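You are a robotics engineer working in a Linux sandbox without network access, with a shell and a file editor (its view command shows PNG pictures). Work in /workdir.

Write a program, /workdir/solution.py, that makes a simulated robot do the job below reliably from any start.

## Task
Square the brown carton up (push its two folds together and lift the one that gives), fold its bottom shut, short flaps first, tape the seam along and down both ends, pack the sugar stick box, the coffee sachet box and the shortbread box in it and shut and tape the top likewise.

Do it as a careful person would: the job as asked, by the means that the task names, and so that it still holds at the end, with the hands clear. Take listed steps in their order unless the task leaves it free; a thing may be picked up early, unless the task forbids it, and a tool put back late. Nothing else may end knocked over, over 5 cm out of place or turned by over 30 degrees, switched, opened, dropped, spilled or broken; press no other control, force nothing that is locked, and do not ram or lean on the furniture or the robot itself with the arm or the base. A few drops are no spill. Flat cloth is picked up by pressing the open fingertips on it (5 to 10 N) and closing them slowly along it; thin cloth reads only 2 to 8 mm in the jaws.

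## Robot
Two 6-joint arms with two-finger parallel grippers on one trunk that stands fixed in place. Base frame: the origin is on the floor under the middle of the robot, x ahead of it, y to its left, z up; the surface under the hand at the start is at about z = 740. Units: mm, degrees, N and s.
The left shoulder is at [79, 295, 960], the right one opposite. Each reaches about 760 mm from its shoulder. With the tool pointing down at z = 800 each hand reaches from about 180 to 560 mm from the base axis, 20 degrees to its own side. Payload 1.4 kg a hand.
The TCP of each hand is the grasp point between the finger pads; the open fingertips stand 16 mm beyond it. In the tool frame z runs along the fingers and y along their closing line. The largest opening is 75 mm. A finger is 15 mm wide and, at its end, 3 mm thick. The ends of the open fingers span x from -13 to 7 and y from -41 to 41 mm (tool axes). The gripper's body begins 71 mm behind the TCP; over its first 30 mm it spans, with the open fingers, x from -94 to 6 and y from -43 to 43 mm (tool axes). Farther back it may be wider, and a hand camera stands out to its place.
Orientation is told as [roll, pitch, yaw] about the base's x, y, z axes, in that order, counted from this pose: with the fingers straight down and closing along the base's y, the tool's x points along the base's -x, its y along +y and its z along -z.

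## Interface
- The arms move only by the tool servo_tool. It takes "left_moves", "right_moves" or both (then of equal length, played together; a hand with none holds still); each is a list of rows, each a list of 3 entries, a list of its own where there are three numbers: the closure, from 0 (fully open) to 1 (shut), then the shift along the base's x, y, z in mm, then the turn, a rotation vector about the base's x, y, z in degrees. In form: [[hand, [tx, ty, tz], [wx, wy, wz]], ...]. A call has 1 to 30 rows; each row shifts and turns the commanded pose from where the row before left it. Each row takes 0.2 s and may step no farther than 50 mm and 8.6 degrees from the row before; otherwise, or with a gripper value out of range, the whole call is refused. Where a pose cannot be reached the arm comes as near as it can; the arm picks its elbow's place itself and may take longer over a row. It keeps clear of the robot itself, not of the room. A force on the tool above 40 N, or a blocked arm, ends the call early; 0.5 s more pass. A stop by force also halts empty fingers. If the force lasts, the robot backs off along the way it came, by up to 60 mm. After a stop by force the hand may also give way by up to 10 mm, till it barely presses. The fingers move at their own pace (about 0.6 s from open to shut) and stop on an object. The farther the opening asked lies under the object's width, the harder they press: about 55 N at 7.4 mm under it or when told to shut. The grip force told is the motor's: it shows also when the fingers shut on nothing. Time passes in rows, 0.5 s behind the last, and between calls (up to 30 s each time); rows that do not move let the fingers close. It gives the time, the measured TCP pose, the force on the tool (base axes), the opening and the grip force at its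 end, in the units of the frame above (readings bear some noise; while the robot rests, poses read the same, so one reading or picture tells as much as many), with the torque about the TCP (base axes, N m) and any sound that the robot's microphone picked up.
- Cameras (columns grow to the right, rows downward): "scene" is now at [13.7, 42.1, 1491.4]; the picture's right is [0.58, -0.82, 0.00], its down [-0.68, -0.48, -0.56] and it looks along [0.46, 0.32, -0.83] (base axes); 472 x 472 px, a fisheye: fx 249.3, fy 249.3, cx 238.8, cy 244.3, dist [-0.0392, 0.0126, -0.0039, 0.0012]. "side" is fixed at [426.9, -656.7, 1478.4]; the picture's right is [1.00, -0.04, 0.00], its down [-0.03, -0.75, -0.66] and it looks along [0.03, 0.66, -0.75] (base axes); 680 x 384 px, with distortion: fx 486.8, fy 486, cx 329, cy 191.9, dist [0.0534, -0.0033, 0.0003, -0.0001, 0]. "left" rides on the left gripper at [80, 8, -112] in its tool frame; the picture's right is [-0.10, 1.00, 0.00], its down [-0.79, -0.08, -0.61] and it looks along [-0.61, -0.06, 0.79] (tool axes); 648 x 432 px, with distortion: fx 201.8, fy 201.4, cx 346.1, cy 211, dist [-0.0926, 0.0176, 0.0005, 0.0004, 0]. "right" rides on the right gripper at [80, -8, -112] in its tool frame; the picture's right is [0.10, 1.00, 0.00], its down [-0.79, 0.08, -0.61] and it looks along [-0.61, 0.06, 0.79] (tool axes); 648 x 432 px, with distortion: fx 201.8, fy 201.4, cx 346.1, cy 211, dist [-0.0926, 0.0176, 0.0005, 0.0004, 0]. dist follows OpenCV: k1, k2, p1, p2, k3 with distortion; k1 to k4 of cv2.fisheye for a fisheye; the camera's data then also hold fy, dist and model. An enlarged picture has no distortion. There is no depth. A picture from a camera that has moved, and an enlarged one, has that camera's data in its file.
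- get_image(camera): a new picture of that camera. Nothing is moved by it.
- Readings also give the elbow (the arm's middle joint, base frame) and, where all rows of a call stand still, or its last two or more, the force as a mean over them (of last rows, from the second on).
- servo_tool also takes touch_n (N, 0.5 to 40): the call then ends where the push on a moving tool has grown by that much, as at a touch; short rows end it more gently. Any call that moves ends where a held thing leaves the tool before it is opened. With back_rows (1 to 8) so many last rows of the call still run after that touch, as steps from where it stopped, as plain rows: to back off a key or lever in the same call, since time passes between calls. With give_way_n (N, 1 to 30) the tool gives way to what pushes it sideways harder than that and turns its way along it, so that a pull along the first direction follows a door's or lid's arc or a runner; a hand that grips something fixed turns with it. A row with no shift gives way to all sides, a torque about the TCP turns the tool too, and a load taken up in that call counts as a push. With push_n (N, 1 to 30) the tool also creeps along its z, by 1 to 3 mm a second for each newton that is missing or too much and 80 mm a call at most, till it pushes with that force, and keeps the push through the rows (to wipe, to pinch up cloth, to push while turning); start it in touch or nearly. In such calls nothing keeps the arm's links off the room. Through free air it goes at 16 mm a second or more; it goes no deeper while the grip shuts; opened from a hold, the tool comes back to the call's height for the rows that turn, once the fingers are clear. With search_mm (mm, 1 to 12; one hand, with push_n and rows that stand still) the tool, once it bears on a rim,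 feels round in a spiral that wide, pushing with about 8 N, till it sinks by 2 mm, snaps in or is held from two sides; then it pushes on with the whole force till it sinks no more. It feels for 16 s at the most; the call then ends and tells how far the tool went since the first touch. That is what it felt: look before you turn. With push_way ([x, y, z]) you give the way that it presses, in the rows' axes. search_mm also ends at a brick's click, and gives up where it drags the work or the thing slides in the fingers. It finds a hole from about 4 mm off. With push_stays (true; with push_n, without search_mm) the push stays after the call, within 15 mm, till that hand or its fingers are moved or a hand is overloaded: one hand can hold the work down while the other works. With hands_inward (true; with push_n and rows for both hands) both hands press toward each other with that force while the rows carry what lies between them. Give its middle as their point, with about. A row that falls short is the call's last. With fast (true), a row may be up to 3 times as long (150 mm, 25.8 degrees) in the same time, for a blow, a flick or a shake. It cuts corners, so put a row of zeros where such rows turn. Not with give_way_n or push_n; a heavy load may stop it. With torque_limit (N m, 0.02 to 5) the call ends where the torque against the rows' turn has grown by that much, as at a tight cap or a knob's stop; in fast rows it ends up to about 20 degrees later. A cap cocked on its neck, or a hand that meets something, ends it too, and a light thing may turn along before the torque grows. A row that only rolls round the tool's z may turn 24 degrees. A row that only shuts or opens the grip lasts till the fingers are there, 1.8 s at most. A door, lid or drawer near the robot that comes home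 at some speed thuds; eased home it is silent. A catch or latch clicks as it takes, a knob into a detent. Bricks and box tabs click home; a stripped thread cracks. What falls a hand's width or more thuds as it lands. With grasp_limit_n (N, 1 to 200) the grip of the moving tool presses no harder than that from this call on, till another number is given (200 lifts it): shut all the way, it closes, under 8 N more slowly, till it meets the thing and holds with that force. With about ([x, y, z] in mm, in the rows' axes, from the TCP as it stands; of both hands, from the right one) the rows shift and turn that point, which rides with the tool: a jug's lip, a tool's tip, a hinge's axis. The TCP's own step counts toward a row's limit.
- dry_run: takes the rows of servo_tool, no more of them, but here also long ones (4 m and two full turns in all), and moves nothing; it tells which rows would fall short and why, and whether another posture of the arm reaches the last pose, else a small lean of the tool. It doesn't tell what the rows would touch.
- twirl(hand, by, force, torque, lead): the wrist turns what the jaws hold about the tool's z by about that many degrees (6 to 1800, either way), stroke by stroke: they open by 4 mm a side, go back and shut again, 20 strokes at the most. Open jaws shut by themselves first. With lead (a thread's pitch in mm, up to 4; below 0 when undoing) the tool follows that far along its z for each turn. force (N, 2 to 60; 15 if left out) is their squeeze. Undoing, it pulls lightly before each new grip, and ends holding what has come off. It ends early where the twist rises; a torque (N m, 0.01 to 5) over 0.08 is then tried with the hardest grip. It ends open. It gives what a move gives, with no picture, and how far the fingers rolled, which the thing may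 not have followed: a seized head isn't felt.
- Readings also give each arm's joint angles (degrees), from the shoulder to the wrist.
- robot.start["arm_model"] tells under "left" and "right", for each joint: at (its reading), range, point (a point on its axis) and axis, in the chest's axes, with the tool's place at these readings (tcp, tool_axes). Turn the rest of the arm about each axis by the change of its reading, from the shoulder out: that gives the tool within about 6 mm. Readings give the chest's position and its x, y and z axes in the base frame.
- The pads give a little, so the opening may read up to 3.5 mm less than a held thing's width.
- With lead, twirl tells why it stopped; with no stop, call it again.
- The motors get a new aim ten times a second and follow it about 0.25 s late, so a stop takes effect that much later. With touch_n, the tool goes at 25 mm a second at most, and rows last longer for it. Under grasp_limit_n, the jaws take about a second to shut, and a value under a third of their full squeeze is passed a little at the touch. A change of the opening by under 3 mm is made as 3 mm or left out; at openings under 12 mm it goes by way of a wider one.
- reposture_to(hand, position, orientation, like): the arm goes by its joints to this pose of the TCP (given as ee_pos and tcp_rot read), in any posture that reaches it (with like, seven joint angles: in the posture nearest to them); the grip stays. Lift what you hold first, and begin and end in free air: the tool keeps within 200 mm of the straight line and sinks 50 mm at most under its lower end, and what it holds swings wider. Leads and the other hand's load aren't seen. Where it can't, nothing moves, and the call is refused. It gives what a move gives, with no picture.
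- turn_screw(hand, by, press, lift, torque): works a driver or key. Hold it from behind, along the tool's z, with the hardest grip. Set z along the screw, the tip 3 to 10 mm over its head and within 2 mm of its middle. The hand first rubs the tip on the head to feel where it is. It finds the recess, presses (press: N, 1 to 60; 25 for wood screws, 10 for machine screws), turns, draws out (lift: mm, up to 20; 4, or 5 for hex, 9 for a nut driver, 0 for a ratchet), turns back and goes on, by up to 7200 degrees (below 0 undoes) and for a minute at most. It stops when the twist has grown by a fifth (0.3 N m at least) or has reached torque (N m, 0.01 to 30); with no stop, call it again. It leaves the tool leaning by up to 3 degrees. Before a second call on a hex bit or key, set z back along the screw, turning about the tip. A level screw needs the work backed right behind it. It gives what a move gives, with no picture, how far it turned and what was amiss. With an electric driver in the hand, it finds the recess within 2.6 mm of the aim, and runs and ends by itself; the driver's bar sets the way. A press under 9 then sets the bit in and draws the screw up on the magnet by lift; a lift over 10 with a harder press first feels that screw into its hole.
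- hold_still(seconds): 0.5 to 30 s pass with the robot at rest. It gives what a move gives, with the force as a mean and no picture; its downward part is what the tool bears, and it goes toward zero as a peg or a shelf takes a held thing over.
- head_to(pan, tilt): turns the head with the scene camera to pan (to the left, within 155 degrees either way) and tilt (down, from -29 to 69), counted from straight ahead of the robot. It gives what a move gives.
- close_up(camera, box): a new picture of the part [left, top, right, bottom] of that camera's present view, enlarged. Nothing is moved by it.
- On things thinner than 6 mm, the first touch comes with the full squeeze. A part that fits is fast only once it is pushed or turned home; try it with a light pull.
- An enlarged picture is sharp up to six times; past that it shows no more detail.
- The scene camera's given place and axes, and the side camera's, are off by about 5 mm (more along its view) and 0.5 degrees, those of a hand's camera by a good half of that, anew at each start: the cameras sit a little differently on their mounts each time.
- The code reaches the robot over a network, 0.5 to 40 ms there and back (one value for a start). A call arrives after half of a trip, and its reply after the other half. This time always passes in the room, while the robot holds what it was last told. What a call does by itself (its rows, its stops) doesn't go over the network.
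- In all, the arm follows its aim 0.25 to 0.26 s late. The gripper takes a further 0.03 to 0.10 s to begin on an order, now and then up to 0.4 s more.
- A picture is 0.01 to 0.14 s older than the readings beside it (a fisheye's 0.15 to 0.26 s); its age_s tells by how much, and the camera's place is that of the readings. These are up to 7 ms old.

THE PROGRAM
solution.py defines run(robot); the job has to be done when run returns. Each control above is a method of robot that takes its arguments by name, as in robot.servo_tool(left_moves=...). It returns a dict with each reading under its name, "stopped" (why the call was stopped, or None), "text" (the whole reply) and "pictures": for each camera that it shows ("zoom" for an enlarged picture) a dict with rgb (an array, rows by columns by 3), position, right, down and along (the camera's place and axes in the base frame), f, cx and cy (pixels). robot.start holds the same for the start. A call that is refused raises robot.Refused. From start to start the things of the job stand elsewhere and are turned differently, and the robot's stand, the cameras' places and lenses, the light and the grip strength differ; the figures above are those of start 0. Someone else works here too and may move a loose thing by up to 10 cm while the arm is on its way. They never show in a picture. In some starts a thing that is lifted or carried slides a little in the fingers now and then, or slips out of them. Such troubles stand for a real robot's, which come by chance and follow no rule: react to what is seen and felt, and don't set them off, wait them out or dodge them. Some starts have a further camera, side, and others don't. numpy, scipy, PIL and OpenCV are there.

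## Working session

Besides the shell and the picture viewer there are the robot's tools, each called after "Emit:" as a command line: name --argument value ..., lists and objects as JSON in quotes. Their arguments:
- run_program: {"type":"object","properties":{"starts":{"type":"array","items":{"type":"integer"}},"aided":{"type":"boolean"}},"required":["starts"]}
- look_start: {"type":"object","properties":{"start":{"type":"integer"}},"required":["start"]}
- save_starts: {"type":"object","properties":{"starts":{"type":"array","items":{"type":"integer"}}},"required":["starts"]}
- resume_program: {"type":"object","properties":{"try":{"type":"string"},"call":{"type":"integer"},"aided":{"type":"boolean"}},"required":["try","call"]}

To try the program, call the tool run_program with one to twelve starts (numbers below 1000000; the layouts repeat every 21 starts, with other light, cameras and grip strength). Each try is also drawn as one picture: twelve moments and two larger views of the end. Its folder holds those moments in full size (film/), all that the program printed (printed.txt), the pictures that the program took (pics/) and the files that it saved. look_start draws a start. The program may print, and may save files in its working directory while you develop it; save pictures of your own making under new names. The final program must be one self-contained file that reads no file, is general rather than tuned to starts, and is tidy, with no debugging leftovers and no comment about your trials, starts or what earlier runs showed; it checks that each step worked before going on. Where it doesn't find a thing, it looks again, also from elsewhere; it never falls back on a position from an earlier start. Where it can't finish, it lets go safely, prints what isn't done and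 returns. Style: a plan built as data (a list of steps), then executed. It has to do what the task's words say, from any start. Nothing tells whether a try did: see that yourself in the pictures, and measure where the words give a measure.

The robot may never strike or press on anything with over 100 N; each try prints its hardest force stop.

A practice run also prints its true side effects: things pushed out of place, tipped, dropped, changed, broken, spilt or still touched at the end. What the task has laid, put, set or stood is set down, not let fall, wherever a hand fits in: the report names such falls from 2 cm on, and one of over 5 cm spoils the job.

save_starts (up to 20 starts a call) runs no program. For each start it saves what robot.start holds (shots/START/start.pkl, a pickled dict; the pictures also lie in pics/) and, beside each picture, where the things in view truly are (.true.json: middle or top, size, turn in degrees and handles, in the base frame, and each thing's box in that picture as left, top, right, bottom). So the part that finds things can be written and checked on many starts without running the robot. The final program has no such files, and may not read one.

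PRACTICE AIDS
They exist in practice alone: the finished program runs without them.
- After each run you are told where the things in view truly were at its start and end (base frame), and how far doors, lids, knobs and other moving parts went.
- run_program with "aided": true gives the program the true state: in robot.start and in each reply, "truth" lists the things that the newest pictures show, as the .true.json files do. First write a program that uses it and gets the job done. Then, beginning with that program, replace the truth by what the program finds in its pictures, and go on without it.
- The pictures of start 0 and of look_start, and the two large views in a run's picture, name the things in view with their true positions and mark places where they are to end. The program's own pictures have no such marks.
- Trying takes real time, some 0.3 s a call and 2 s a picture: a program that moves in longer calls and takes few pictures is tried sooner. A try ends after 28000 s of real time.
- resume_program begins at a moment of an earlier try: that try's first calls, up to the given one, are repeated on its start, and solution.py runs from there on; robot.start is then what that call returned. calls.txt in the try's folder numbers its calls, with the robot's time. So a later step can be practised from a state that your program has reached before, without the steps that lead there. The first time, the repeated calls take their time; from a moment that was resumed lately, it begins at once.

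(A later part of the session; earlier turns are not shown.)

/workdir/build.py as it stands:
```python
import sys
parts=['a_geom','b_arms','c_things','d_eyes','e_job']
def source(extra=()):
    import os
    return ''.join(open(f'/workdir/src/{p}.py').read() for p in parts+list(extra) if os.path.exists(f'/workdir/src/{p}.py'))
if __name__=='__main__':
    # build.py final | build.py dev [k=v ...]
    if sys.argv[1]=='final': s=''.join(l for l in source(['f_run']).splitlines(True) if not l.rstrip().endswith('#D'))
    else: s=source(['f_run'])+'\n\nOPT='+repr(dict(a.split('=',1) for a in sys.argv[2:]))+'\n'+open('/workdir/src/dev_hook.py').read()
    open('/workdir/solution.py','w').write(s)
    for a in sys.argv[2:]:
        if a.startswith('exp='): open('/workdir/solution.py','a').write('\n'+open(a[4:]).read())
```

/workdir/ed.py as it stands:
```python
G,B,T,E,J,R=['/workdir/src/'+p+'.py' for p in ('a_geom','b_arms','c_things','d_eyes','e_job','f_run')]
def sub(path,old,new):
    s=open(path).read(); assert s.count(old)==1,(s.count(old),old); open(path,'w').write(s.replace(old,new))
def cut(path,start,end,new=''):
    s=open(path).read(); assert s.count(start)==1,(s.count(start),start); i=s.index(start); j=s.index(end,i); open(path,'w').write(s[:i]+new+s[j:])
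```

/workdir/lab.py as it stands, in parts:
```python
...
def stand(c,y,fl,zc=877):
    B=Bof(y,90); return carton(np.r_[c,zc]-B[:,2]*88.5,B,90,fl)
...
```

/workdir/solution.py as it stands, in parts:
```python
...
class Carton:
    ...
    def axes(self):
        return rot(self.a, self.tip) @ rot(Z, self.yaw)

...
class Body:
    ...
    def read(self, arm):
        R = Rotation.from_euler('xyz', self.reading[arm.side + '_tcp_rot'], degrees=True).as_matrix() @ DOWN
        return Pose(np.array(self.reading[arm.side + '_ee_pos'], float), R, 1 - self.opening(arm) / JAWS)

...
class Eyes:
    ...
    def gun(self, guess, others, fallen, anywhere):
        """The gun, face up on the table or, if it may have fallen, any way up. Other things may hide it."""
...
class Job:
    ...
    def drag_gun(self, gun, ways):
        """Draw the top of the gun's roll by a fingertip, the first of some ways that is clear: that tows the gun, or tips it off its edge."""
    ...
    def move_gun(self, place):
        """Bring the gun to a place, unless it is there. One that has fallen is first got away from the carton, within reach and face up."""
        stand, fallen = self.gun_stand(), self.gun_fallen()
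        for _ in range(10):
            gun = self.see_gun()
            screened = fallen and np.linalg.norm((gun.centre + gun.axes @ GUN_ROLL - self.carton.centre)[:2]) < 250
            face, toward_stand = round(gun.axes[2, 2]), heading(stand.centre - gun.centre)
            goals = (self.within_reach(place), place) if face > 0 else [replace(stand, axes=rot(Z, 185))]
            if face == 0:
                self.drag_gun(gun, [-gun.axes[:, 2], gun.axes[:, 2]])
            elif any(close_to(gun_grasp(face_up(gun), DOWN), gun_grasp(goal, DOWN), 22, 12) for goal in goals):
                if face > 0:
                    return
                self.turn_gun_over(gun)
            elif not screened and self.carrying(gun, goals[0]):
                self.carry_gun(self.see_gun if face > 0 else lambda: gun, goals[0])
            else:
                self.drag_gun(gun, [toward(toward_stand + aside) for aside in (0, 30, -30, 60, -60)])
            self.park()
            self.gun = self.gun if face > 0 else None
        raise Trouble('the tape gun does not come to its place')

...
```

Emit:
run_program --starts '[1,3,17,8]' --aided true

```text
start 1: the program ran to its end; ended at 1040 s after 533 calls; force stops 0; side effects: none; picture: runs/171_start1/film.png
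truly, at the start (base frame, mm): brown carton middle [471.0, -60.0, 742.0], turned -88.0 degrees; sugar stick box middle [330.0, 179.0, 758.0], turned 31.0 degrees; brown carton inside top [427.0, -62.0, 828.0], turned -88.0 degrees; coffee sachet box middle [462.0, 197.0, 760.0], turned -97.0 degrees; shortbread box middle [582.0, 190.0, 757.0], turned 12.0 degrees; brown carton left bottom flap middle [380.0, -29.0, 749.0], turned to 0.0 degrees (shut 90.0, open 0.0); brown carton front bottom flap middle [377.0, -64.0, 742.0], turned to 0.0 degrees (shut 90.0, open 0.0); brown carton back bottom flap middle [384.0, -234.0, 752.0], turned to 0.0 degrees (shut 90.0, open 0.0); brown carton left wall middle [470.0, -25.0, 749.0], turned to 2.0 degrees (shut 90.0, open 0.0); brown carton right bottom flap middle [390.0, -269.0, 745.0], turned to -0.0 degrees (shut 90.0, open 0.0); brown carton back wall middle [478.0, -230.0, 752.0], turned to 178.0 degrees (shut 90.0, open 0.0); brown carton left top flap middle [559.0, -21.0, 749.0], turned to 0.0 degrees (shut 90.0, open 0.0); brown carton right wall middle [480.0, -265.0, 745.0], turned to 2.0 degrees (shut 90.0, open 0.0); brown carton front top flap middle [565.0, -56.0, 742.0], turned to 0.0 degrees (shut 90.0, open 0.0); brown carton back top flap middle [572.0, -226.0, 752.0], turned to 0.0 degrees (shut 90.0, open 0.0); brown carton right top flap middle [570.0, -261.0, 745.0], turned to -0.0 degrees (shut 90.0, open 0.0)
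truly, at the end (base frame, mm): brown carton middle [407.0, -142.0, 876.0], turned -37.0 degrees; sugar stick box middle [330.0, 179.0, 758.0], turned 31.0 degrees; brown carton inside top [459.0, -72.0, 921.0], turned -37.0 degrees; coffee sachet box middle [462.0, 197.0, 760.0], turned -97.0 degrees; shortbread box middle [582.0, 190.0, 757.0], turned 12.0 degrees
truly, parts that move: brown carton left bottom flap turns from 90 (shut) to 0 (open) degrees: 0 at the start, 0 to 142.1 on the way, 90 at the end; brown carton front bottom flap turns from 90 (shut) to 0 (open) degrees: 0 at the start, -0.5 to 90.4 on the way, 90.3 at the end; brown carton back bottom flap turns from 90 (shut) to 0 (open) degrees: 0 at the start, -4.2 to 90.3 on the way, 90.3 at the end; brown carton left wall turns from 90 (shut) to 0 (open) degrees: 2 at the start, 2 to 135 on the way, 87.7 at the end; brown carton right bottom flap turns from 90 (shut) to 0 (open) degrees: -0 at the start, -0.8 to 95.3 on the way, 90 at the end; brown carton back wall turns from 90 (shut) to 0 (open) degrees: 178 at the start, 45 to 178 on the way, 92.3 at the end; brown carton left top flap turns from 90 (shut) to 0 (open) degrees: 0 at the start, 0 to 0 on the way, -0 at the end; brown carton right wall turns from 90 (shut) to 0 (open) degrees: 2 at the start, 2 to 135 on the way, 87.7 at the end
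1 troubles |    FAIL the tape gun is not to be seen [ 404.  -62 | stops 3

start 3: the program ran to its end; ended at 832 s after 418 calls; force stops 0; side effects: none; picture: runs/171_start3/film.png
truly, at the start (base frame, mm): brown carton middle [495.0, -15.0, 742.0], turned -90.0 degrees; sugar stick box middle [438.0, 166.0, 758.0], turned 31.0 degrees; brown carton inside top [450.0, -15.0, 828.0], turned -90.0 degrees; coffee sachet box middle [497.0, 315.0, 760.0], turned 73.0 degrees; shortbread box middle [648.0, 229.0, 757.0], turned 134.0 degrees; brown carton back bottom flap middle [401.0, -185.0, 752.0], turned to 0.0 degrees (shut 90.0, open 0.0); brown carton front bottom flap middle [401.0, -15.0, 742.0], turned to 0.0 degrees (shut 90.0, open 0.0); brown carton left bottom flap middle [405.0, 20.0, 749.0], turned to 0.0 degrees (shut 90.0, open 0.0); brown carton right bottom flap middle [405.0, -220.0, 745.0], turned to -0.0 degrees (shut 90.0, open 0.0); brown carton back wall middle [495.0, -185.0, 752.0], turned to 178.0 degrees (shut 90.0, open 0.0); brown carton left wall middle [495.0, 20.0, 749.0], turned to 2.0 degrees (shut 90.0, open 0.0); brown carton right wall middle [495.0, -220.0, 745.0], turned to 2.0 degrees (shut 90.0, open 0.0); brown carton back top flap middle [589.0, -185.0, 752.0], turned to 0.0 degrees (shut 90.0, open 0.0); brown carton front top flap middle [589.0, -15.0, 742.0], turned to 0.0 degrees (shut 90.0, open 0.0); brown carton left top flap middle [585.0, 20.0, 749.0], turned to 0.0 degrees (shut 90.0, open 0.0); brown carton right top flap middle [585.0, -220.0, 745.0], turned to -0.0 degrees (shut 90.0, open 0.0)
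truly, at the end (base frame, mm): brown carton middle [398.0, -165.0, 876.0], turned -45.0 degrees; sugar stick box middle [436.0, 200.0, 758.0], turned -44.0 degrees; brown carton inside top [460.0, -103.0, 921.0], turned -45.0 degrees; coffee sachet box middle [497.0, 315.0, 760.0], turned 73.0 degrees; shortbread box middle [586.0, 223.0, 757.0], turned -135.0 degrees; brown carton front bottom flap middle [429.0, -134.0, 927.0], turned to 90.3 degrees (shut 90.0, open 0.0); brown carton front top flap middle [399.0, -164.0, 783.0], turned to 1.4 degrees (shut 90.0, open 0.0)
truly, parts that move: brown carton back bottom flap turns from 90 (shut) to 0 (open) degrees: 0 at the start, -2.8 to 90.3 on the way, 90.2 at the end; brown carton front bottom flap turns from 90 (shut) to 0 (open) degrees: 0 at the start, -0.9 to 90.3 on the way, 90.3 at the end; brown carton left bottom flap turns from 90 (shut) to 0 (open) degrees: 0 at the start, 0 to 140.9 on the way, 90 at the end; brown carton right bottom flap turns from 90 (shut) to 0 (open) degrees: -0 at the start, -0.5 to 100.6 on the way, 90 at the end; brown carton back wall turns from 90 (shut) to 0 (open) degrees: 178 at the start, 45 to 178 on the way, 90.3 at the end; brown carton left wall turns from 90 (shut) to 0 (open) degrees: 2 at the start, 2 to 135 on the way, 89.7 at the end; brown carton right wall turns from 90 (shut) to 0 (open) degrees: 2 at the start, 2 to 135 on the way, 89.7 at the end; brown carton back top flap turns from 90 (shut) to 0 (open) degrees: 0 at the start, -0.5 to 2.9 on the way, -0.3 at the end
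0 troubles |    FAIL the right hand cannot reach [ 830. -379.   | stops 0

start 17: the program ran to its end; ended at 1202 s after 554 calls; force stops 0; side effects: none; picture: runs/171_start17/film.png
truly, at the start (base frame, mm): brown carton middle [336.0, -73.0, 742.0], turned -89.0 degrees; sugar stick box middle [271.0, 160.0, 758.0], turned -99.0 degrees; brown carton inside top [291.0, -74.0, 828.0], turned -89.0 degrees; coffee sachet box middle [377.0, 213.0, 760.0], turned 115.0 degrees; shortbread box middle [530.0, 179.0, 757.0], turned -92.0 degrees; brown carton left bottom flap middle [245.0, -40.0, 749.0], turned to 0.0 degrees (shut 90.0, open 0.0); brown carton front bottom flap middle [242.0, -75.0, 742.0], turned to 0.0 degrees (shut 90.0, open 0.0); brown carton left wall middle [335.0, -38.0, 749.0], turned to 2.0 degrees (shut 90.0, open 0.0); brown carton back bottom flap middle [245.0, -245.0, 752.0], turned to 0.0 degrees (shut 90.0, open 0.0); brown carton left top flap middle [425.0, -37.0, 749.0], turned to 0.0 degrees (shut 90.0, open 0.0); brown carton back wall middle [338.0, -243.0, 752.0], turned to 178.0 degrees (shut 90.0, open 0.0); brown carton front top flap middle [429.0, -72.0, 742.0], turned to 0.0 degrees (shut 90.0, open 0.0); brown carton right bottom flap middle [249.0, -280.0, 745.0], turned to -0.0 degrees (shut 90.0, open 0.0); brown carton right wall middle [339.0, -279.0, 745.0], turned to 2.0 degrees (shut 90.0, open 0.0); brown carton back top flap middle [432.0, -242.0, 752.0], turned to 0.0 degrees (shut 90.0, open 0.0); brown carton right top flap middle [429.0, -277.0, 745.0], turned to -0.0 degrees (shut 90.0, open 0.0)
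truly, at the end (base frame, mm): brown carton middle [303.0, -202.0, 876.0], turned -54.0 degrees; sugar stick box middle [271.0, 160.0, 758.0], turned -99.0 degrees; brown carton inside top [374.0, -151.0, 921.0], turned -54.0 degrees; coffee sachet box middle [377.0, 213.0, 760.0], turned 115.0 degrees; shortbread box middle [530.0, 179.0, 757.0], turned -92.0 degrees; brown carton right wall middle [447.0, -253.0, 876.0], turned to 87.9 degrees (shut 90.0, open 0.0); brown carton right bottom flap middle [422.0, -217.0, 923.0], turned to 89.9 degrees (shut 90.0, open 0.0); brown carton front bottom flap middle [338.0, -177.0, 927.0], turned to 90.2 degrees (shut 90.0, open 0.0); brown carton front top flap middle [304.0, -202.0, 783.0], turned to 0.5 degrees (shut 90.0, open 0.0); brown carton right top flap middle [446.0, -252.0, 787.0], turned to 1.0 degrees (shut 90.0, open 0.0); brown carton back bottom flap middle [413.0, -131.0, 927.0], turned to 90.0 degrees (shut 90.0, open 0.0); red tape gun middle [586.0, -730.0, 789.0], turned 30.0 degrees; brown carton left bottom flap middle [328.0, -91.0, 923.0], turned to 89.9 degrees (shut 90.0, open 0.0)
truly, parts that move: brown carton left bottom flap turns from 90 (shut) to 0 (open) degrees: 0 at the start, 0 to 143.3 on the way, 89.9 at the end; brown carton front bottom flap turns from 90 (shut) to 0 (open) degrees: 0 at the start, -0.9 to 90.3 on the way, 90.2 at the end; brown carton left wall turns from 90 (shut) to 0 (open) degrees: 2 at the start, 2 to 135 on the way, 87.9 at the end; brown carton back bottom flap turns from 90 (shut) to 0 (open) degrees: 0 at the start, -2.7 to 90.3 on the way, 90 at the end; brown carton left top flap turns from 90 (shut) to 0 (open) degrees: 0 at the start, 0 to 0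 on the way, 0 at the end; brown carton back wall turns from 90 (shut) to 0 (open) degrees: 178 at the start, 45 to 178 on the way, 92.1 at the end; brown carton front top flap turns from 90 (shut) to 0 (open) degrees: 0 at the start, 0 to 3.3 on the way, 0.5 at the end; brown carton right bottom flap turns from 90 (shut) to 0 (open) degrees: -0 at the start, -0.4 to 93.2 on the way, 89.9 at the end
0 troubles |    FAIL the right hand cannot reach [ 669. -787.   | stops 1

start 8: the program ran to its end; ended at 1694 s after 703 calls; force stops 0; side effects: none; picture: runs/171_start8/film.png
truly, at the start (base frame, mm): brown carton middle [494.0, -222.0, 742.0], turned -95.0 degrees; sugar stick box middle [482.0, 182.0, 758.0], turned 104.0 degrees; brown carton inside top [449.0, -217.0, 828.0], turned -95.0 degrees; coffee sachet box middle [521.0, 38.0, 760.0], turned 155.0 degrees; shortbread box middle [616.0, 170.0, 757.0], turned 24.0 degrees; brown carton left bottom flap middle [408.0, -178.0, 749.0], turned to 0.0 degrees (shut 90.0, open 0.0); brown carton front bottom flap middle [400.0, -213.0, 742.0], turned to 0.0 degrees (shut 90.0, open 0.0); brown carton left wall middle [497.0, -187.0, 749.0], turned to 2.0 degrees (shut 90.0, open 0.0); brown carton back bottom flap middle [384.0, -382.0, 752.0], turned to 0.0 degrees (shut 90.0, open 0.0); brown carton right bottom flap middle [385.0, -417.0, 745.0], turned to -0.0 degrees (shut 90.0, open 0.0); brown carton back wall middle [477.0, -391.0, 752.0], turned to 178.0 degrees (shut 90.0, open 0.0); brown carton left top flap middle [587.0, -195.0, 749.0], turned to 0.0 degrees (shut 90.0, open 0.0); brown carton front top flap middle [587.0, -231.0, 742.0], turned to 0.0 degrees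 (shut 90.0, open 0.0); brown carton right wall middle [474.0, -426.0, 745.0], turned to 2.0 degrees (shut 90.0, open 0.0); brown carton back top flap middle [571.0, -400.0, 752.0], turned to 0.0 degrees (shut 90.0, open 0.0); brown carton right top flap middle [564.0, -434.0, 745.0], turned to -0.0 degrees (shut 90.0, open 0.0)
truly, at the end (base frame, mm): brown carton middle [416.0, -157.0, 876.0], turned -34.0 degrees; sugar stick box middle [482.0, 182.0, 758.0], turned 104.0 degrees; brown carton inside top [465.0, -86.0, 921.0], turned -34.0 degrees; coffee sachet box middle [539.0, 278.0, 760.0], turned 135.0 degrees; shortbread box middle [591.0, 349.0, 757.0], turned -45.0 degrees; brown carton front bottom flap middle [440.0, -122.0, 927.0], turned to 90.1 degrees (shut 90.0, open 0.0)
truly, parts that move: brown carton left bottom flap turns from 90 (shut) to 0 (open) degrees: 0 at the start, 0 to 142.7 on the way, 89.8 at the end; brown carton front bottom flap turns from 90 (shut) to 0 (open) degrees: 0 at the start, -0.5 to 90.3 on the way, 90.1 at the end; brown carton left wall turns from 90 (shut) to 0 (open) degrees: 2 at the start, 2 to 135 on the way, 88.3 at the end; brown carton back bottom flap turns from 90 (shut) to 0 (open) degrees: 0 at the start, -4.8 to 90.3 on the way, 90.1 at the end; brown carton right bottom flap turns from 90 (shut) to 0 (open) degrees: -0 at the start, -0 to 98 on the way, 89.8 at the end; brown carton back wall turns from 90 (shut) to 0 (open) degrees: 178 at the start, 45 to 178 on the way, 91.7 at the end; brown carton left top flap turns from 90 (shut) to 0 (open) degrees: 0 at the start, 0 to 0 on the way, 0 at the end; brown carton front top flap turns from 90 (shut) to 0 (open) degrees: 0 at the start, -0.2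 to 3.3 on the way, 0.9 at the end
0 troubles |    FAIL the tape gun does not come to its place [  | stops 0
```

```bash
cd /workdir; for d in runs/171_*; do grep "DROP\|FAIL\|real\|Error\|TURNED\|  stop" $d/log.txt | cut -c1-150 | sed "s/^/${d#*start} /; s/ l90.*//"; done
```

```text
1   stop 313 stopped in row 7 (right hand): the held thing left the tool; the commanded pose is now the measured one
1 FAILED lay the tape gun beside the bottom: the held thing has left the fingers | 313 (442,-86) yaw -34
1 DROP ('low', 5) [ 524. -464.  767.] yaw 157.0 tilt 176 carton (442,-86) yaw -34
1   stop 383 stopped in row 30 (right hand): the arm was blocked; the commanded pose is now the measured one
1   stop 384 stopped in row 29 (right hand): the arm was blocked; the commanded pose is now the measured one
1    FAIL stopped in row 29 (right hand): the arm was blocked; the commanded pose is now the measured one [ 488. -577.  829.] yaw -51.0 tilt 70
1 DROP ('top', 80) [ 265. -271.  788.] yaw 161.0 tilt 90 carton (444,-84) yaw -34
1 DROP ('back',) [ 404.  -62. 1013.] yaw 127.0 tilt 90 STALE carton (462,-74) yaw -37
1    FAIL the tape gun is not to be seen [ 404.  -62. 1013.] yaw 127.0 tilt 90 STALE
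1    FAIL the tape gun is not to be seen [ 404.  -62. 1013.] yaw 127.0 tilt 90 STALE
1    FAIL the tape gun is not to be seen [ 404.  -62. 1013.] yaw 127.0 tilt 90 STALE
17 DROP ('half',) [ 405. -608.  789.] yaw 84.0 tilt 90 carton (360,-147) yaw -61
17 DROP ('top', 130) [ 449. -217.  970.] yaw 87.0 tilt 90 carton (382,-163) yaw -49
17    FAIL the right hand is held back [ 404. -187.  970.] yaw 95.0 tilt 90
17    TURNED 449 [ 385. -480.  769.] yaw 8.0 tilt 0
17   stop 469 a pose was out of reach
17 DROP ('perch',) [ 393. -606.  789.] yaw 70.0 tilt 90 carton (376,-154) yaw -52
17    FAIL the right hand cannot reach [ 671. -787.  866.] [ 586. -730.  789.] yaw 30.0 tilt 90
17    FAIL the right hand cannot reach [ 671. -786.  866.] [ 586. -730.  789.] yaw 30.0 tilt 90
17    FAIL the right hand cannot reach [ 669. -787.  866.] [ 586. -730.  789.] yaw 30.0 tilt 90
3 DROP ('top', 130) [ 497. -148. 1006.] yaw 98.0 tilt 90 STALE carton (461,-103) yaw -45
3    FAIL the right hand cannot reach [ 831. -379.  866.] [ 745. -429.  786.] yaw -35.0 tilt 90
3    FAIL the right hand cannot reach [ 830. -377.  866.] [ 745. -429.  786.] yaw -35.0 tilt 90
3    FAIL the right hand cannot reach [ 830. -379.  866.] [ 745. -429.  786.] yaw -35.0 tilt 90
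8 DROP ('low', 5) [ 589. -481.  767.] yaw -148.0 tilt 176 carton (444,-90) yaw -34
8    TURNED 408 [ 461. -422.  769.] yaw 2.0 tilt 0
8 DROP ('top', 80) [ 433. -129. 1059.] yaw 83.0 tilt 91 STALE carton (445,-88) yaw -34
8    FAIL the tape gun does not come to its place [ 478. -122.  970.] yaw 77.0 tilt 90 STALE
8    FAIL the tape gun does not come to its place [ 476. -124.  970.] yaw 76.0 tilt 90 STALE
8    FAIL the tape gun does not come to its place [ 476. -124.  970.] yaw 76.0 tilt 90 STALE
```

```bash
cd /workdir && d=runs/171_start17; grep -n "DROP ('perch" $d/log.txt; awk '/DROP \(.perch/{f=1} f' $d/log.txt | cut -c1-200 | head -40; ls $d; awk '$1>=505' $d/track.txt | cut -c1-220 | head -50
```

```text
100:DROP ('perch',) [ 393. -606.  789.] yaw 70.0 tilt 90 carton (376,-154) yaw -52 l90 r90 f90
DROP ('perch',) [ 393. -606.  789.] yaw 70.0 tilt 90 carton (376,-154) yaw -52 l90 r90 f90
   see 495 gun face 0 [(0, 744, 0.42), (180, 602, 0.39), (90, 1284, 0.85)] 
   see 496 gun face 0 [(0, 3868, 0.47), (180, 2624, 0.36), (90, 6978, 0.97)] 
   see 497 gun face 0 [(0, 3890, 0.47), (180, 2650, 0.36), (90, 7020, 0.98)] 
   see 503 gun face 0 [(0, 731, 0.48), (180, 621, 0.4), (90, 1081, 0.75)] 
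   see 504 gun face 0 [(0, 4665, 0.59), (180, 3120, 0.38), (90, 7117, 0.91)] 
   see 505 gun face 0 [(0, 4597, 0.58), (180, 3116, 0.38), (90, 7057, 0.9)] 
   see 511 gun face 0 [(0, 889, 0.67), (180, 632, 0.41), (90, 1066, 0.77)] err [ 7.9 -1.4 15.1]
   see 512 gun face 0 [(0, 5008, 0.69), (180, 3094, 0.35), (90, 6624, 0.85)] err [ 2.6  2.1 10.2]
   see 513 gun face 0 [(0, 4995, 0.69), (180, 3034, 0.35), (90, 6597, 0.85)] err [3.1 2.5 9.7]
   see 519 gun face 0 [(0, 887, 0.71), (180, 642, 0.46), (90, 1067, 0.86)] err [ 9.9 -5.3 20.7]
   see 520 gun face 0 [(0, 5037, 0.73), (180, 3337, 0.4), (90, 6782, 0.88)] 
   see 521 gun face 0 [(0, 4957, 0.73), (180, 3260, 0.39), (90, 6701, 0.9)] err [3.1 1.6 9.8]
   FAIL the right hand cannot reach [ 671. -787.  866.] [ 586. -730.  789.] yaw 30.0 tilt 90
   see 531 gun face 0 [(0, 4941, 0.72), (180, 3204, 0.38), (90, 6648, 0.87)] err [2.  2.4 8.7]
   see 532 gun face 0 [(0, 4959, 0.72), (180, 3202, 0.38), (90, 6657, 0.88)] err [2.5 2.1 9.8]
   see 533 gun face 0 [(0, 4975, 0.72), (180, 3200, 0.38), (90, 6665, 0.89)] err [ 2.4  1.9 10.3]
   FAIL the right hand cannot reach [ 671. -786.  866.] [ 586. -730.  789.] yaw 30.0 tilt 90
   see 543 gun face 0 [(0, 5038, 0.73), (180, 3260, 0.38), (90, 6755, 0.89)] err [2.4 1.2 8.7]
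   see 544 gun face 0 [(0, 5066, 0.74), (180, 3270, 0.38), (90, 6758, 0.89)] err [2.5 0.9 8.5]
   see 545 gun face 0 [(0, 5040, 0.73), (180, 3282, 0.39), (90, 6757, 0.89)] err [2.2 2.2 8.7]
   FAIL the right hand cannot reach [ 669. -787.  866.] [ 586. -730.  789.] yaw 30.0 tilt 90
cal_left.pkl
cal_right.pkl
calls.txt
film
film.png
log.txt
looks.pkl
pics
printed.txt
solution.py
states.pkl
track.txt
505 close look<look<gun | (376,-154) yaw -52 l90 r90 f90 b90? | red[473,-640,789]54 sug[271,160,758]-99 cof[377,213,760]115 sho[530,179,757]-92 | l[261,520,979]75 r[263,-519,982]75
506 servo travel<travel<drag_gun | (376,-154) yaw -52 l90 r90 f90 b90? | red[473,-640,789]54 sug[271,160,758]-99 cof[377,213,760]115 sho[530,179,757]-92 | l[261,520,979]75 r[492,-614,930]30
507 servo settle<drag_gun<move_gun | (376,-154) yaw -52 l90 r90 f90 b90? | red[473,-640,789]54 sug[271,160,758]-99 cof[377,213,760]115 sho[530,179,757]-92 | l[261,520,979]75 r[494,-616,901]30
508 servo settle<drag_gun<move_gun | (376,-154) yaw -52 l90 r90 f90 b90? | red[473,-640,789]54 sug[271,160,758]-99 cof[377,213,760]115 sho[530,179,757]-92 | l[261,520,979]75 r[493,-616,896]30
509 servo drag_gun<move_gun<lay_gun_ready | (376,-154) yaw -52 l90 r90 f90 b90? | red[536,-682,789]33 sug[271,160,758]-99 cof[377,213,760]115 sho[530,179,757]-92 | l[261,520,979]75 r[562,-663,923]30
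510 servo travel<travel<park | (376,-154) yaw -52 l90 r90 f90 b90? | red[536,-682,789]33 sug[271,160,758]-99 cof[377,213,760]115 sho[530,179,757]-92 | l[261,520,979]75 r[264,-518,982]75
511 close look<look<gun | (376,-154) yaw -52 l90 r90 f90 b90? | red[536,-682,789]33 sug[271,160,758]-99 cof[377,213,760]115 sho[530,179,757]-92 | l[261,520,979]75 r[264,-518,982]75
512 close look<look<gun | (376,-154) yaw -52 l90 r90 f90 b90? | red[536,-682,789]33 sug[271,160,758]-99 cof[377,213,760]115 sho[530,179,757]-92 | l[261,520,979]75 r[264,-518,982]75
513 close look<look<gun | (376,-154) yaw -52 l90 r90 f90 b90? | red[536,-682,789]33 sug[271,160,758]-99 cof[377,213,760]115 sho[530,179,757]-92 | l[261,520,979]75 r[264,-518,982]75
514 servo travel<travel<drag_gun | (376,-154) yaw -52 l90 r90 f90 b90? | red[536,-682,789]33 sug[271,160,758]-99 cof[377,213,760]115 sho[530,179,757]-92 | l[261,520,979]75 r[561,-659,930]30
515 servo settle<drag_gun<move_gun | (376,-154) yaw -52 l90 r90 f90 b90? | red[536,-682,789]33 sug[271,160,758]-99 cof[377,213,760]115 sho[530,179,757]-92 | l[261,520,979]75 r[564,-660,902]30
516 servo settle<drag_gun<move_gun | (376,-154) yaw -52 l90 r90 f90 b90? | red[536,-682,789]33 sug[271,160,758]-99 cof[377,213,760]115 sho[530,179,757]-92 | l[261,520,979]75 r[563,-662,898]30
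517 servo drag_gun<move_gun<lay_gun_ready | (376,-154) yaw -52 l90 r90 f90 b90? | red[586,-730,789]30 sug[271,160,758]-99 cof[377,213,760]115 sho[530,179,757]-92 | l[261,520,979]75 r[615,-724,919]30
518 servo travel<travel<park | (376,-154) yaw -52 l90 r90 f90 b90? | red[586,-730,789]30 sug[271,160,758]-99 cof[377,213,760]115 sho[530,179,757]-92 | l[261,520,979]75 r[264,-519,983]75
519 close look<look<gun | (376,-154) yaw -52 l90 r90 f90 b90? | red[586,-730,789]30 sug[271,160,758]-99 cof[377,213,760]115 sho[530,179,757]-92 | l[261,520,979]75 r[264,-519,983]75
520 close look<look<gun | (376,-154) yaw -52 l90 r90 f90 b90? | red[586,-730,789]30 sug[271,160,758]-99 cof[377,213,760]115 sho[530,179,757]-92 | l[261,520,979]75 r[264,-519,983]75
521 close look<look<gun | (376,-154) yaw -52 l90 r90 f90 b90? | red[586,-730,789]30 sug[271,160,758]-99 cof[377,213,760]115 sho[530,179,757]-92 | l[261,520,979]75 r[264,-519,983]75
522 servo travel<travel<drag_gun | (376,-154) yaw -52 l90 r90 f90 b90? | red[586,-730,789]30 sug[271,160,758]-99 cof[377,213,760]115 sho[530,179,757]-92 | l[261,520,979]75 r[608,-705,928]30
523 servo settle<drag_gun<move_gun | (376,-154) yaw -52 l90 r90 f90 b90? | red[586,-730,789]30 sug[271,160,758]-99 cof[377,213,760]115 sho[530,179,757]-92 | l[261,520,979]75 r[611,-707,902]30
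524 servo settle<drag_gun<move_gun | (376,-154) yaw -52 l90 r90 f90 b90? | red[586,-730,789]30 sug[271,160,758]-99 cof[377,213,760]115 sho[530,179,757]-92 | l[261,520,979]75 r[608,-708,894]30
525 close look<look<gunstate | (376,-154) yaw -52 l90 r90 f90 b90? | red[586,-730,789]30 sug[271,160,758]-99 cof[377,213,760]115 sho[530,179,757]-92 | l[261,520,979]75 r[608,-708,894]30
526 servo let_go<experiment | (376,-154) yaw -52 l90 r90 f90 b90? | red[586,-730,789]30 sug[271,160,758]-99 cof[377,213,760]115 sho[530,179,757]-92 | l[261,520,980]75 r[566,-674,936]30
527 servo let_go<experiment | (376,-154) yaw -52 l90 r90 f90 b90? | red[586,-730,789]30 sug[271,160,758]-99 cof[377,213,760]115 sho[530,179,757]-92 | l[236,509,1041]75 r[565,-673,934]30
528 servo travel<travel<park | (376,-154) yaw -52 l90 r90 f90 b90? | red[586,-730,789]30 sug[271,160,758]-99 cof[377,213,760]115 sho[530,179,757]-92 | l[260,521,981]75 r[565,-673,934]30
529 servo travel<travel<park | (376,-154) yaw -52 l90 r90 f90 b90? | red[586,-730,789]30 sug[271,160,758]-99 cof[377,213,760]115 sho[530,179,757]-92 | l[260,520,981]75 r[265,-520,982]75
530 close look<look<carton | (376,-154) yaw -52 l90 r90 f90 b90? | red[586,-730,789]30 sug[271,160,758]-99 cof[377,213,760]115 sho[530,179,757]-92 | l[260,520,981]75 r[265,-520,982]75
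531 close look<look<gun | (376,-154) yaw -52 l90 r90 f90 b90? | red[586,-730,789]30 sug[271,160,758]-99 cof[377,213,760]115 sho[530,179,757]-92 | l[260,520,981]75 r[265,-520,982]75
532 close look<look<gun | (376,-154) yaw -52 l90 r90 f90 b90? | red[586,-730,789]30 sug[271,160,758]-99 cof[377,213,760]115 sho[530,179,757]-92 | l[260,520,981]75 r[265,-520,982]75
533 close look<look<gun | (376,-154) yaw -52 l90 r90 f90 b90? | red[586,-730,789]30 sug[271,160,758]-99 cof[377,213,760]115 sho[530,179,757]-92 | l[260,520,981]75 r[265,-520,982]75
534 servo travel<travel<drag_gun | (376,-154) yaw -52 l90 r90 f90 b90? | red[586,-730,789]30 sug[271,160,758]-99 cof[377,213,760]115 sho[530,179,757]-92 | l[260,520,981]75 r[608,-707,930]30
535 servo settle<drag_gun<move_gun | (376,-154) yaw -52 l90 r90 f90 b90? | red[586,-730,789]30 sug[271,160,758]-99 cof[377,213,760]115 sho[530,179,757]-92 | l[260,520,981]75 r[610,-707,904]30
536 servo settle<drag_gun<move_gun | (376,-154) yaw -52 l90 r90 f90 b90? | red[586,-730,789]30 sug[271,160,758]-99 cof[377,213,760]115 sho[530,179,757]-92 | l[260,520,981]75 r[608,-708,896]30
537 close look<look<gunstate | (376,-154) yaw -52 l90 r90 f90 b90? | red[586,-730,789]30 sug[271,160,758]-99 cof[377,213,760]115 sho[530,179,757]-92 | l[260,520,981]75 r[608,-708,896]30
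538 servo let_go<experiment | (376,-154) yaw -52 l90 r90 f90 b90? | red[586,-730,789]30 sug[271,160,758]-99 cof[377,213,760]115 sho[530,179,757]-92 | l[260,520,980]75 r[565,-673,937]30
539 servo let_go<experiment | (376,-154) yaw -52 l90 r90 f90 b90? | red[586,-730,789]30 sug[271,160,758]-99 cof[377,213,760]115 sho[530,179,757]-92 | l[234,508,1041]75 r[564,-673,936]30
540 servo travel<travel<park | (376,-154) yaw -52 l90 r90 f90 b90? | red[586,-730,789]30 sug[271,160,758]-99 cof[377,213,760]115 sho[530,179,757]-92 | l[260,520,982]75 r[564,-673,936]30
541 servo travel<travel<park | (376,-154) yaw -52 l90 r90 f90 b90? | red[586,-730,789]30 sug[271,160,758]-99 cof[377,213,760]115 sho[530,179,757]-92 | l[260,520,981]75 r[265,-519,982]75
542 close look<look<carton | (376,-154) yaw -52 l90 r90 f90 b90? | red[586,-730,789]30 sug[271,160,758]-99 cof[377,213,760]115 sho[530,179,757]-92 | l[260,520,981]75 r[265,-519,982]75
543 close look<look<gun | (376,-154) yaw -52 l90 r90 f90 b90? | red[586,-730,789]30 sug[271,160,758]-99 cof[377,213,760]115 sho[530,179,757]-92 | l[260,520,981]75 r[265,-519,982]75
544 close look<look<gun | (376,-154) yaw -52 l90 r90 f90 b90? | red[586,-730,789]30 sug[271,160,758]-99 cof[377,213,760]115 sho[530,179,757]-92 | l[260,520,981]75 r[265,-519,982]75
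545 close look<look<gun | (376,-154) yaw -52 l90 r90 f90 b90? | red[586,-730,789]30 sug[271,160,758]-99 cof[377,213,760]115 sho[530,179,757]-92 | l[260,520,981]75 r[265,-519,982]75
546 servo travel<travel<drag_gun | (376,-154) yaw -52 l90 r90 f90 b90? | red[586,-730,789]30 sug[271,160,758]-99 cof[377,213,760]115 sho[530,179,757]-92 | l[260,520,981]75 r[609,-707,931]30
547 servo settle<drag_gun<move_gun | (376,-154) yaw -52 l90 r90 f90 b90? | red[586,-730,789]30 sug[271,160,758]-99 cof[377,213,760]115 sho[530,179,757]-92 | l[260,520,981]75 r[610,-708,903]30
548 servo settle<drag_gun<move_gun | (376,-154) yaw -52 l90 r90 f90 b90? | red[586,-730,789]30 sug[271,160,758]-99 cof[377,213,760]115 sho[530,179,757]-92 | l[260,520,981]75 r[607,-710,894]30
549 close look<look<gunstate | (376,-154) yaw -52 l90 r90 f90 b90? | red[586,-730,789]30 sug[271,160,758]-99 cof[377,213,760]115 sho[530,179,757]-92 | l[260,520,981]75 r[607,-710,894]30
550 servo let_go<experiment | (376,-154) yaw -52 l90 r90 f90 b90? | red[586,-730,789]30 sug[271,160,758]-99 cof[377,213,760]115 sho[530,179,757]-92 | l[260,520,981]75 r[565,-674,936]30
551 servo let_go<experiment | (376,-154) yaw -52 l90 r90 f90 b90? | red[586,-730,789]30 sug[271,160,758]-99 cof[377,213,760]115 sho[530,179,757]-92 | l[235,508,1042]75 r[565,-674,935]30
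552 servo travel<travel<park | (376,-154) yaw -52 l90 r90 f90 b90? | red[586,-730,789]30 sug[271,160,758]-99 cof[377,213,760]115 sho[530,179,757]-92 | l[261,520,982]75 r[565,-674,935]30
553 servo travel<travel<park | (376,-154) yaw -52 l90 r90 f90 b90? | red[586,-730,789]30 sug[271,160,758]-99 cof[377,213,760]115 sho[530,179,757]-92 | l[261,520,982]75 r[265,-520,982]75
```

```bash
cd /workdir && python3 - <<'E'
from ed import *
sub(J, """                self.drag_gun(gun, [-gun.axes[:, 2], gun.axes[:, 2]])
""", """                sides = -gun.axes[:, 2], gun.axes[:, 2]
                self.drag_gun(gun, sorted(sides, key=lambda way: max(np.linalg.norm((gun.centre + 90 * way - stand.centre)[:2]), 220)))
""")
E
python3 build.py final; wc solution.py; python3 -c "import ast;ast.parse(open('solution.py').read())"; grep -n "#D\|truth\|open(\|pickle\|start [0-9]" solution.py | head; awk 'length>160' solution.py | wc -l; cp solution.py v/final_172.py; rm -rf v/src_172; cp -r src v/src_172; free -m; ps aux --sort=-rss | head -4 | cut -c1-150
```

```text
  2206  13654 113888 solution.py
0
               total        used        free      shared  buff/cache   available
Mem:            3984         408        3491          13         347        3576
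Swap:              0           0           0
USER       PID %CPU %MEM    VSZ   RSS TTY      STAT START   TIME COMMAND
root         1  0.4  0.4  69068 16804 ?        S<Ll 01:28   5:56 /process_api --firecracker-init --addr 0.0.0.0:2024 --max-ws-buffer-size 32768 --bloc
agent    31823  0.0  0.1   7112  4188 ?        R    22:00   0:00 ps aux --sort=-rss
```

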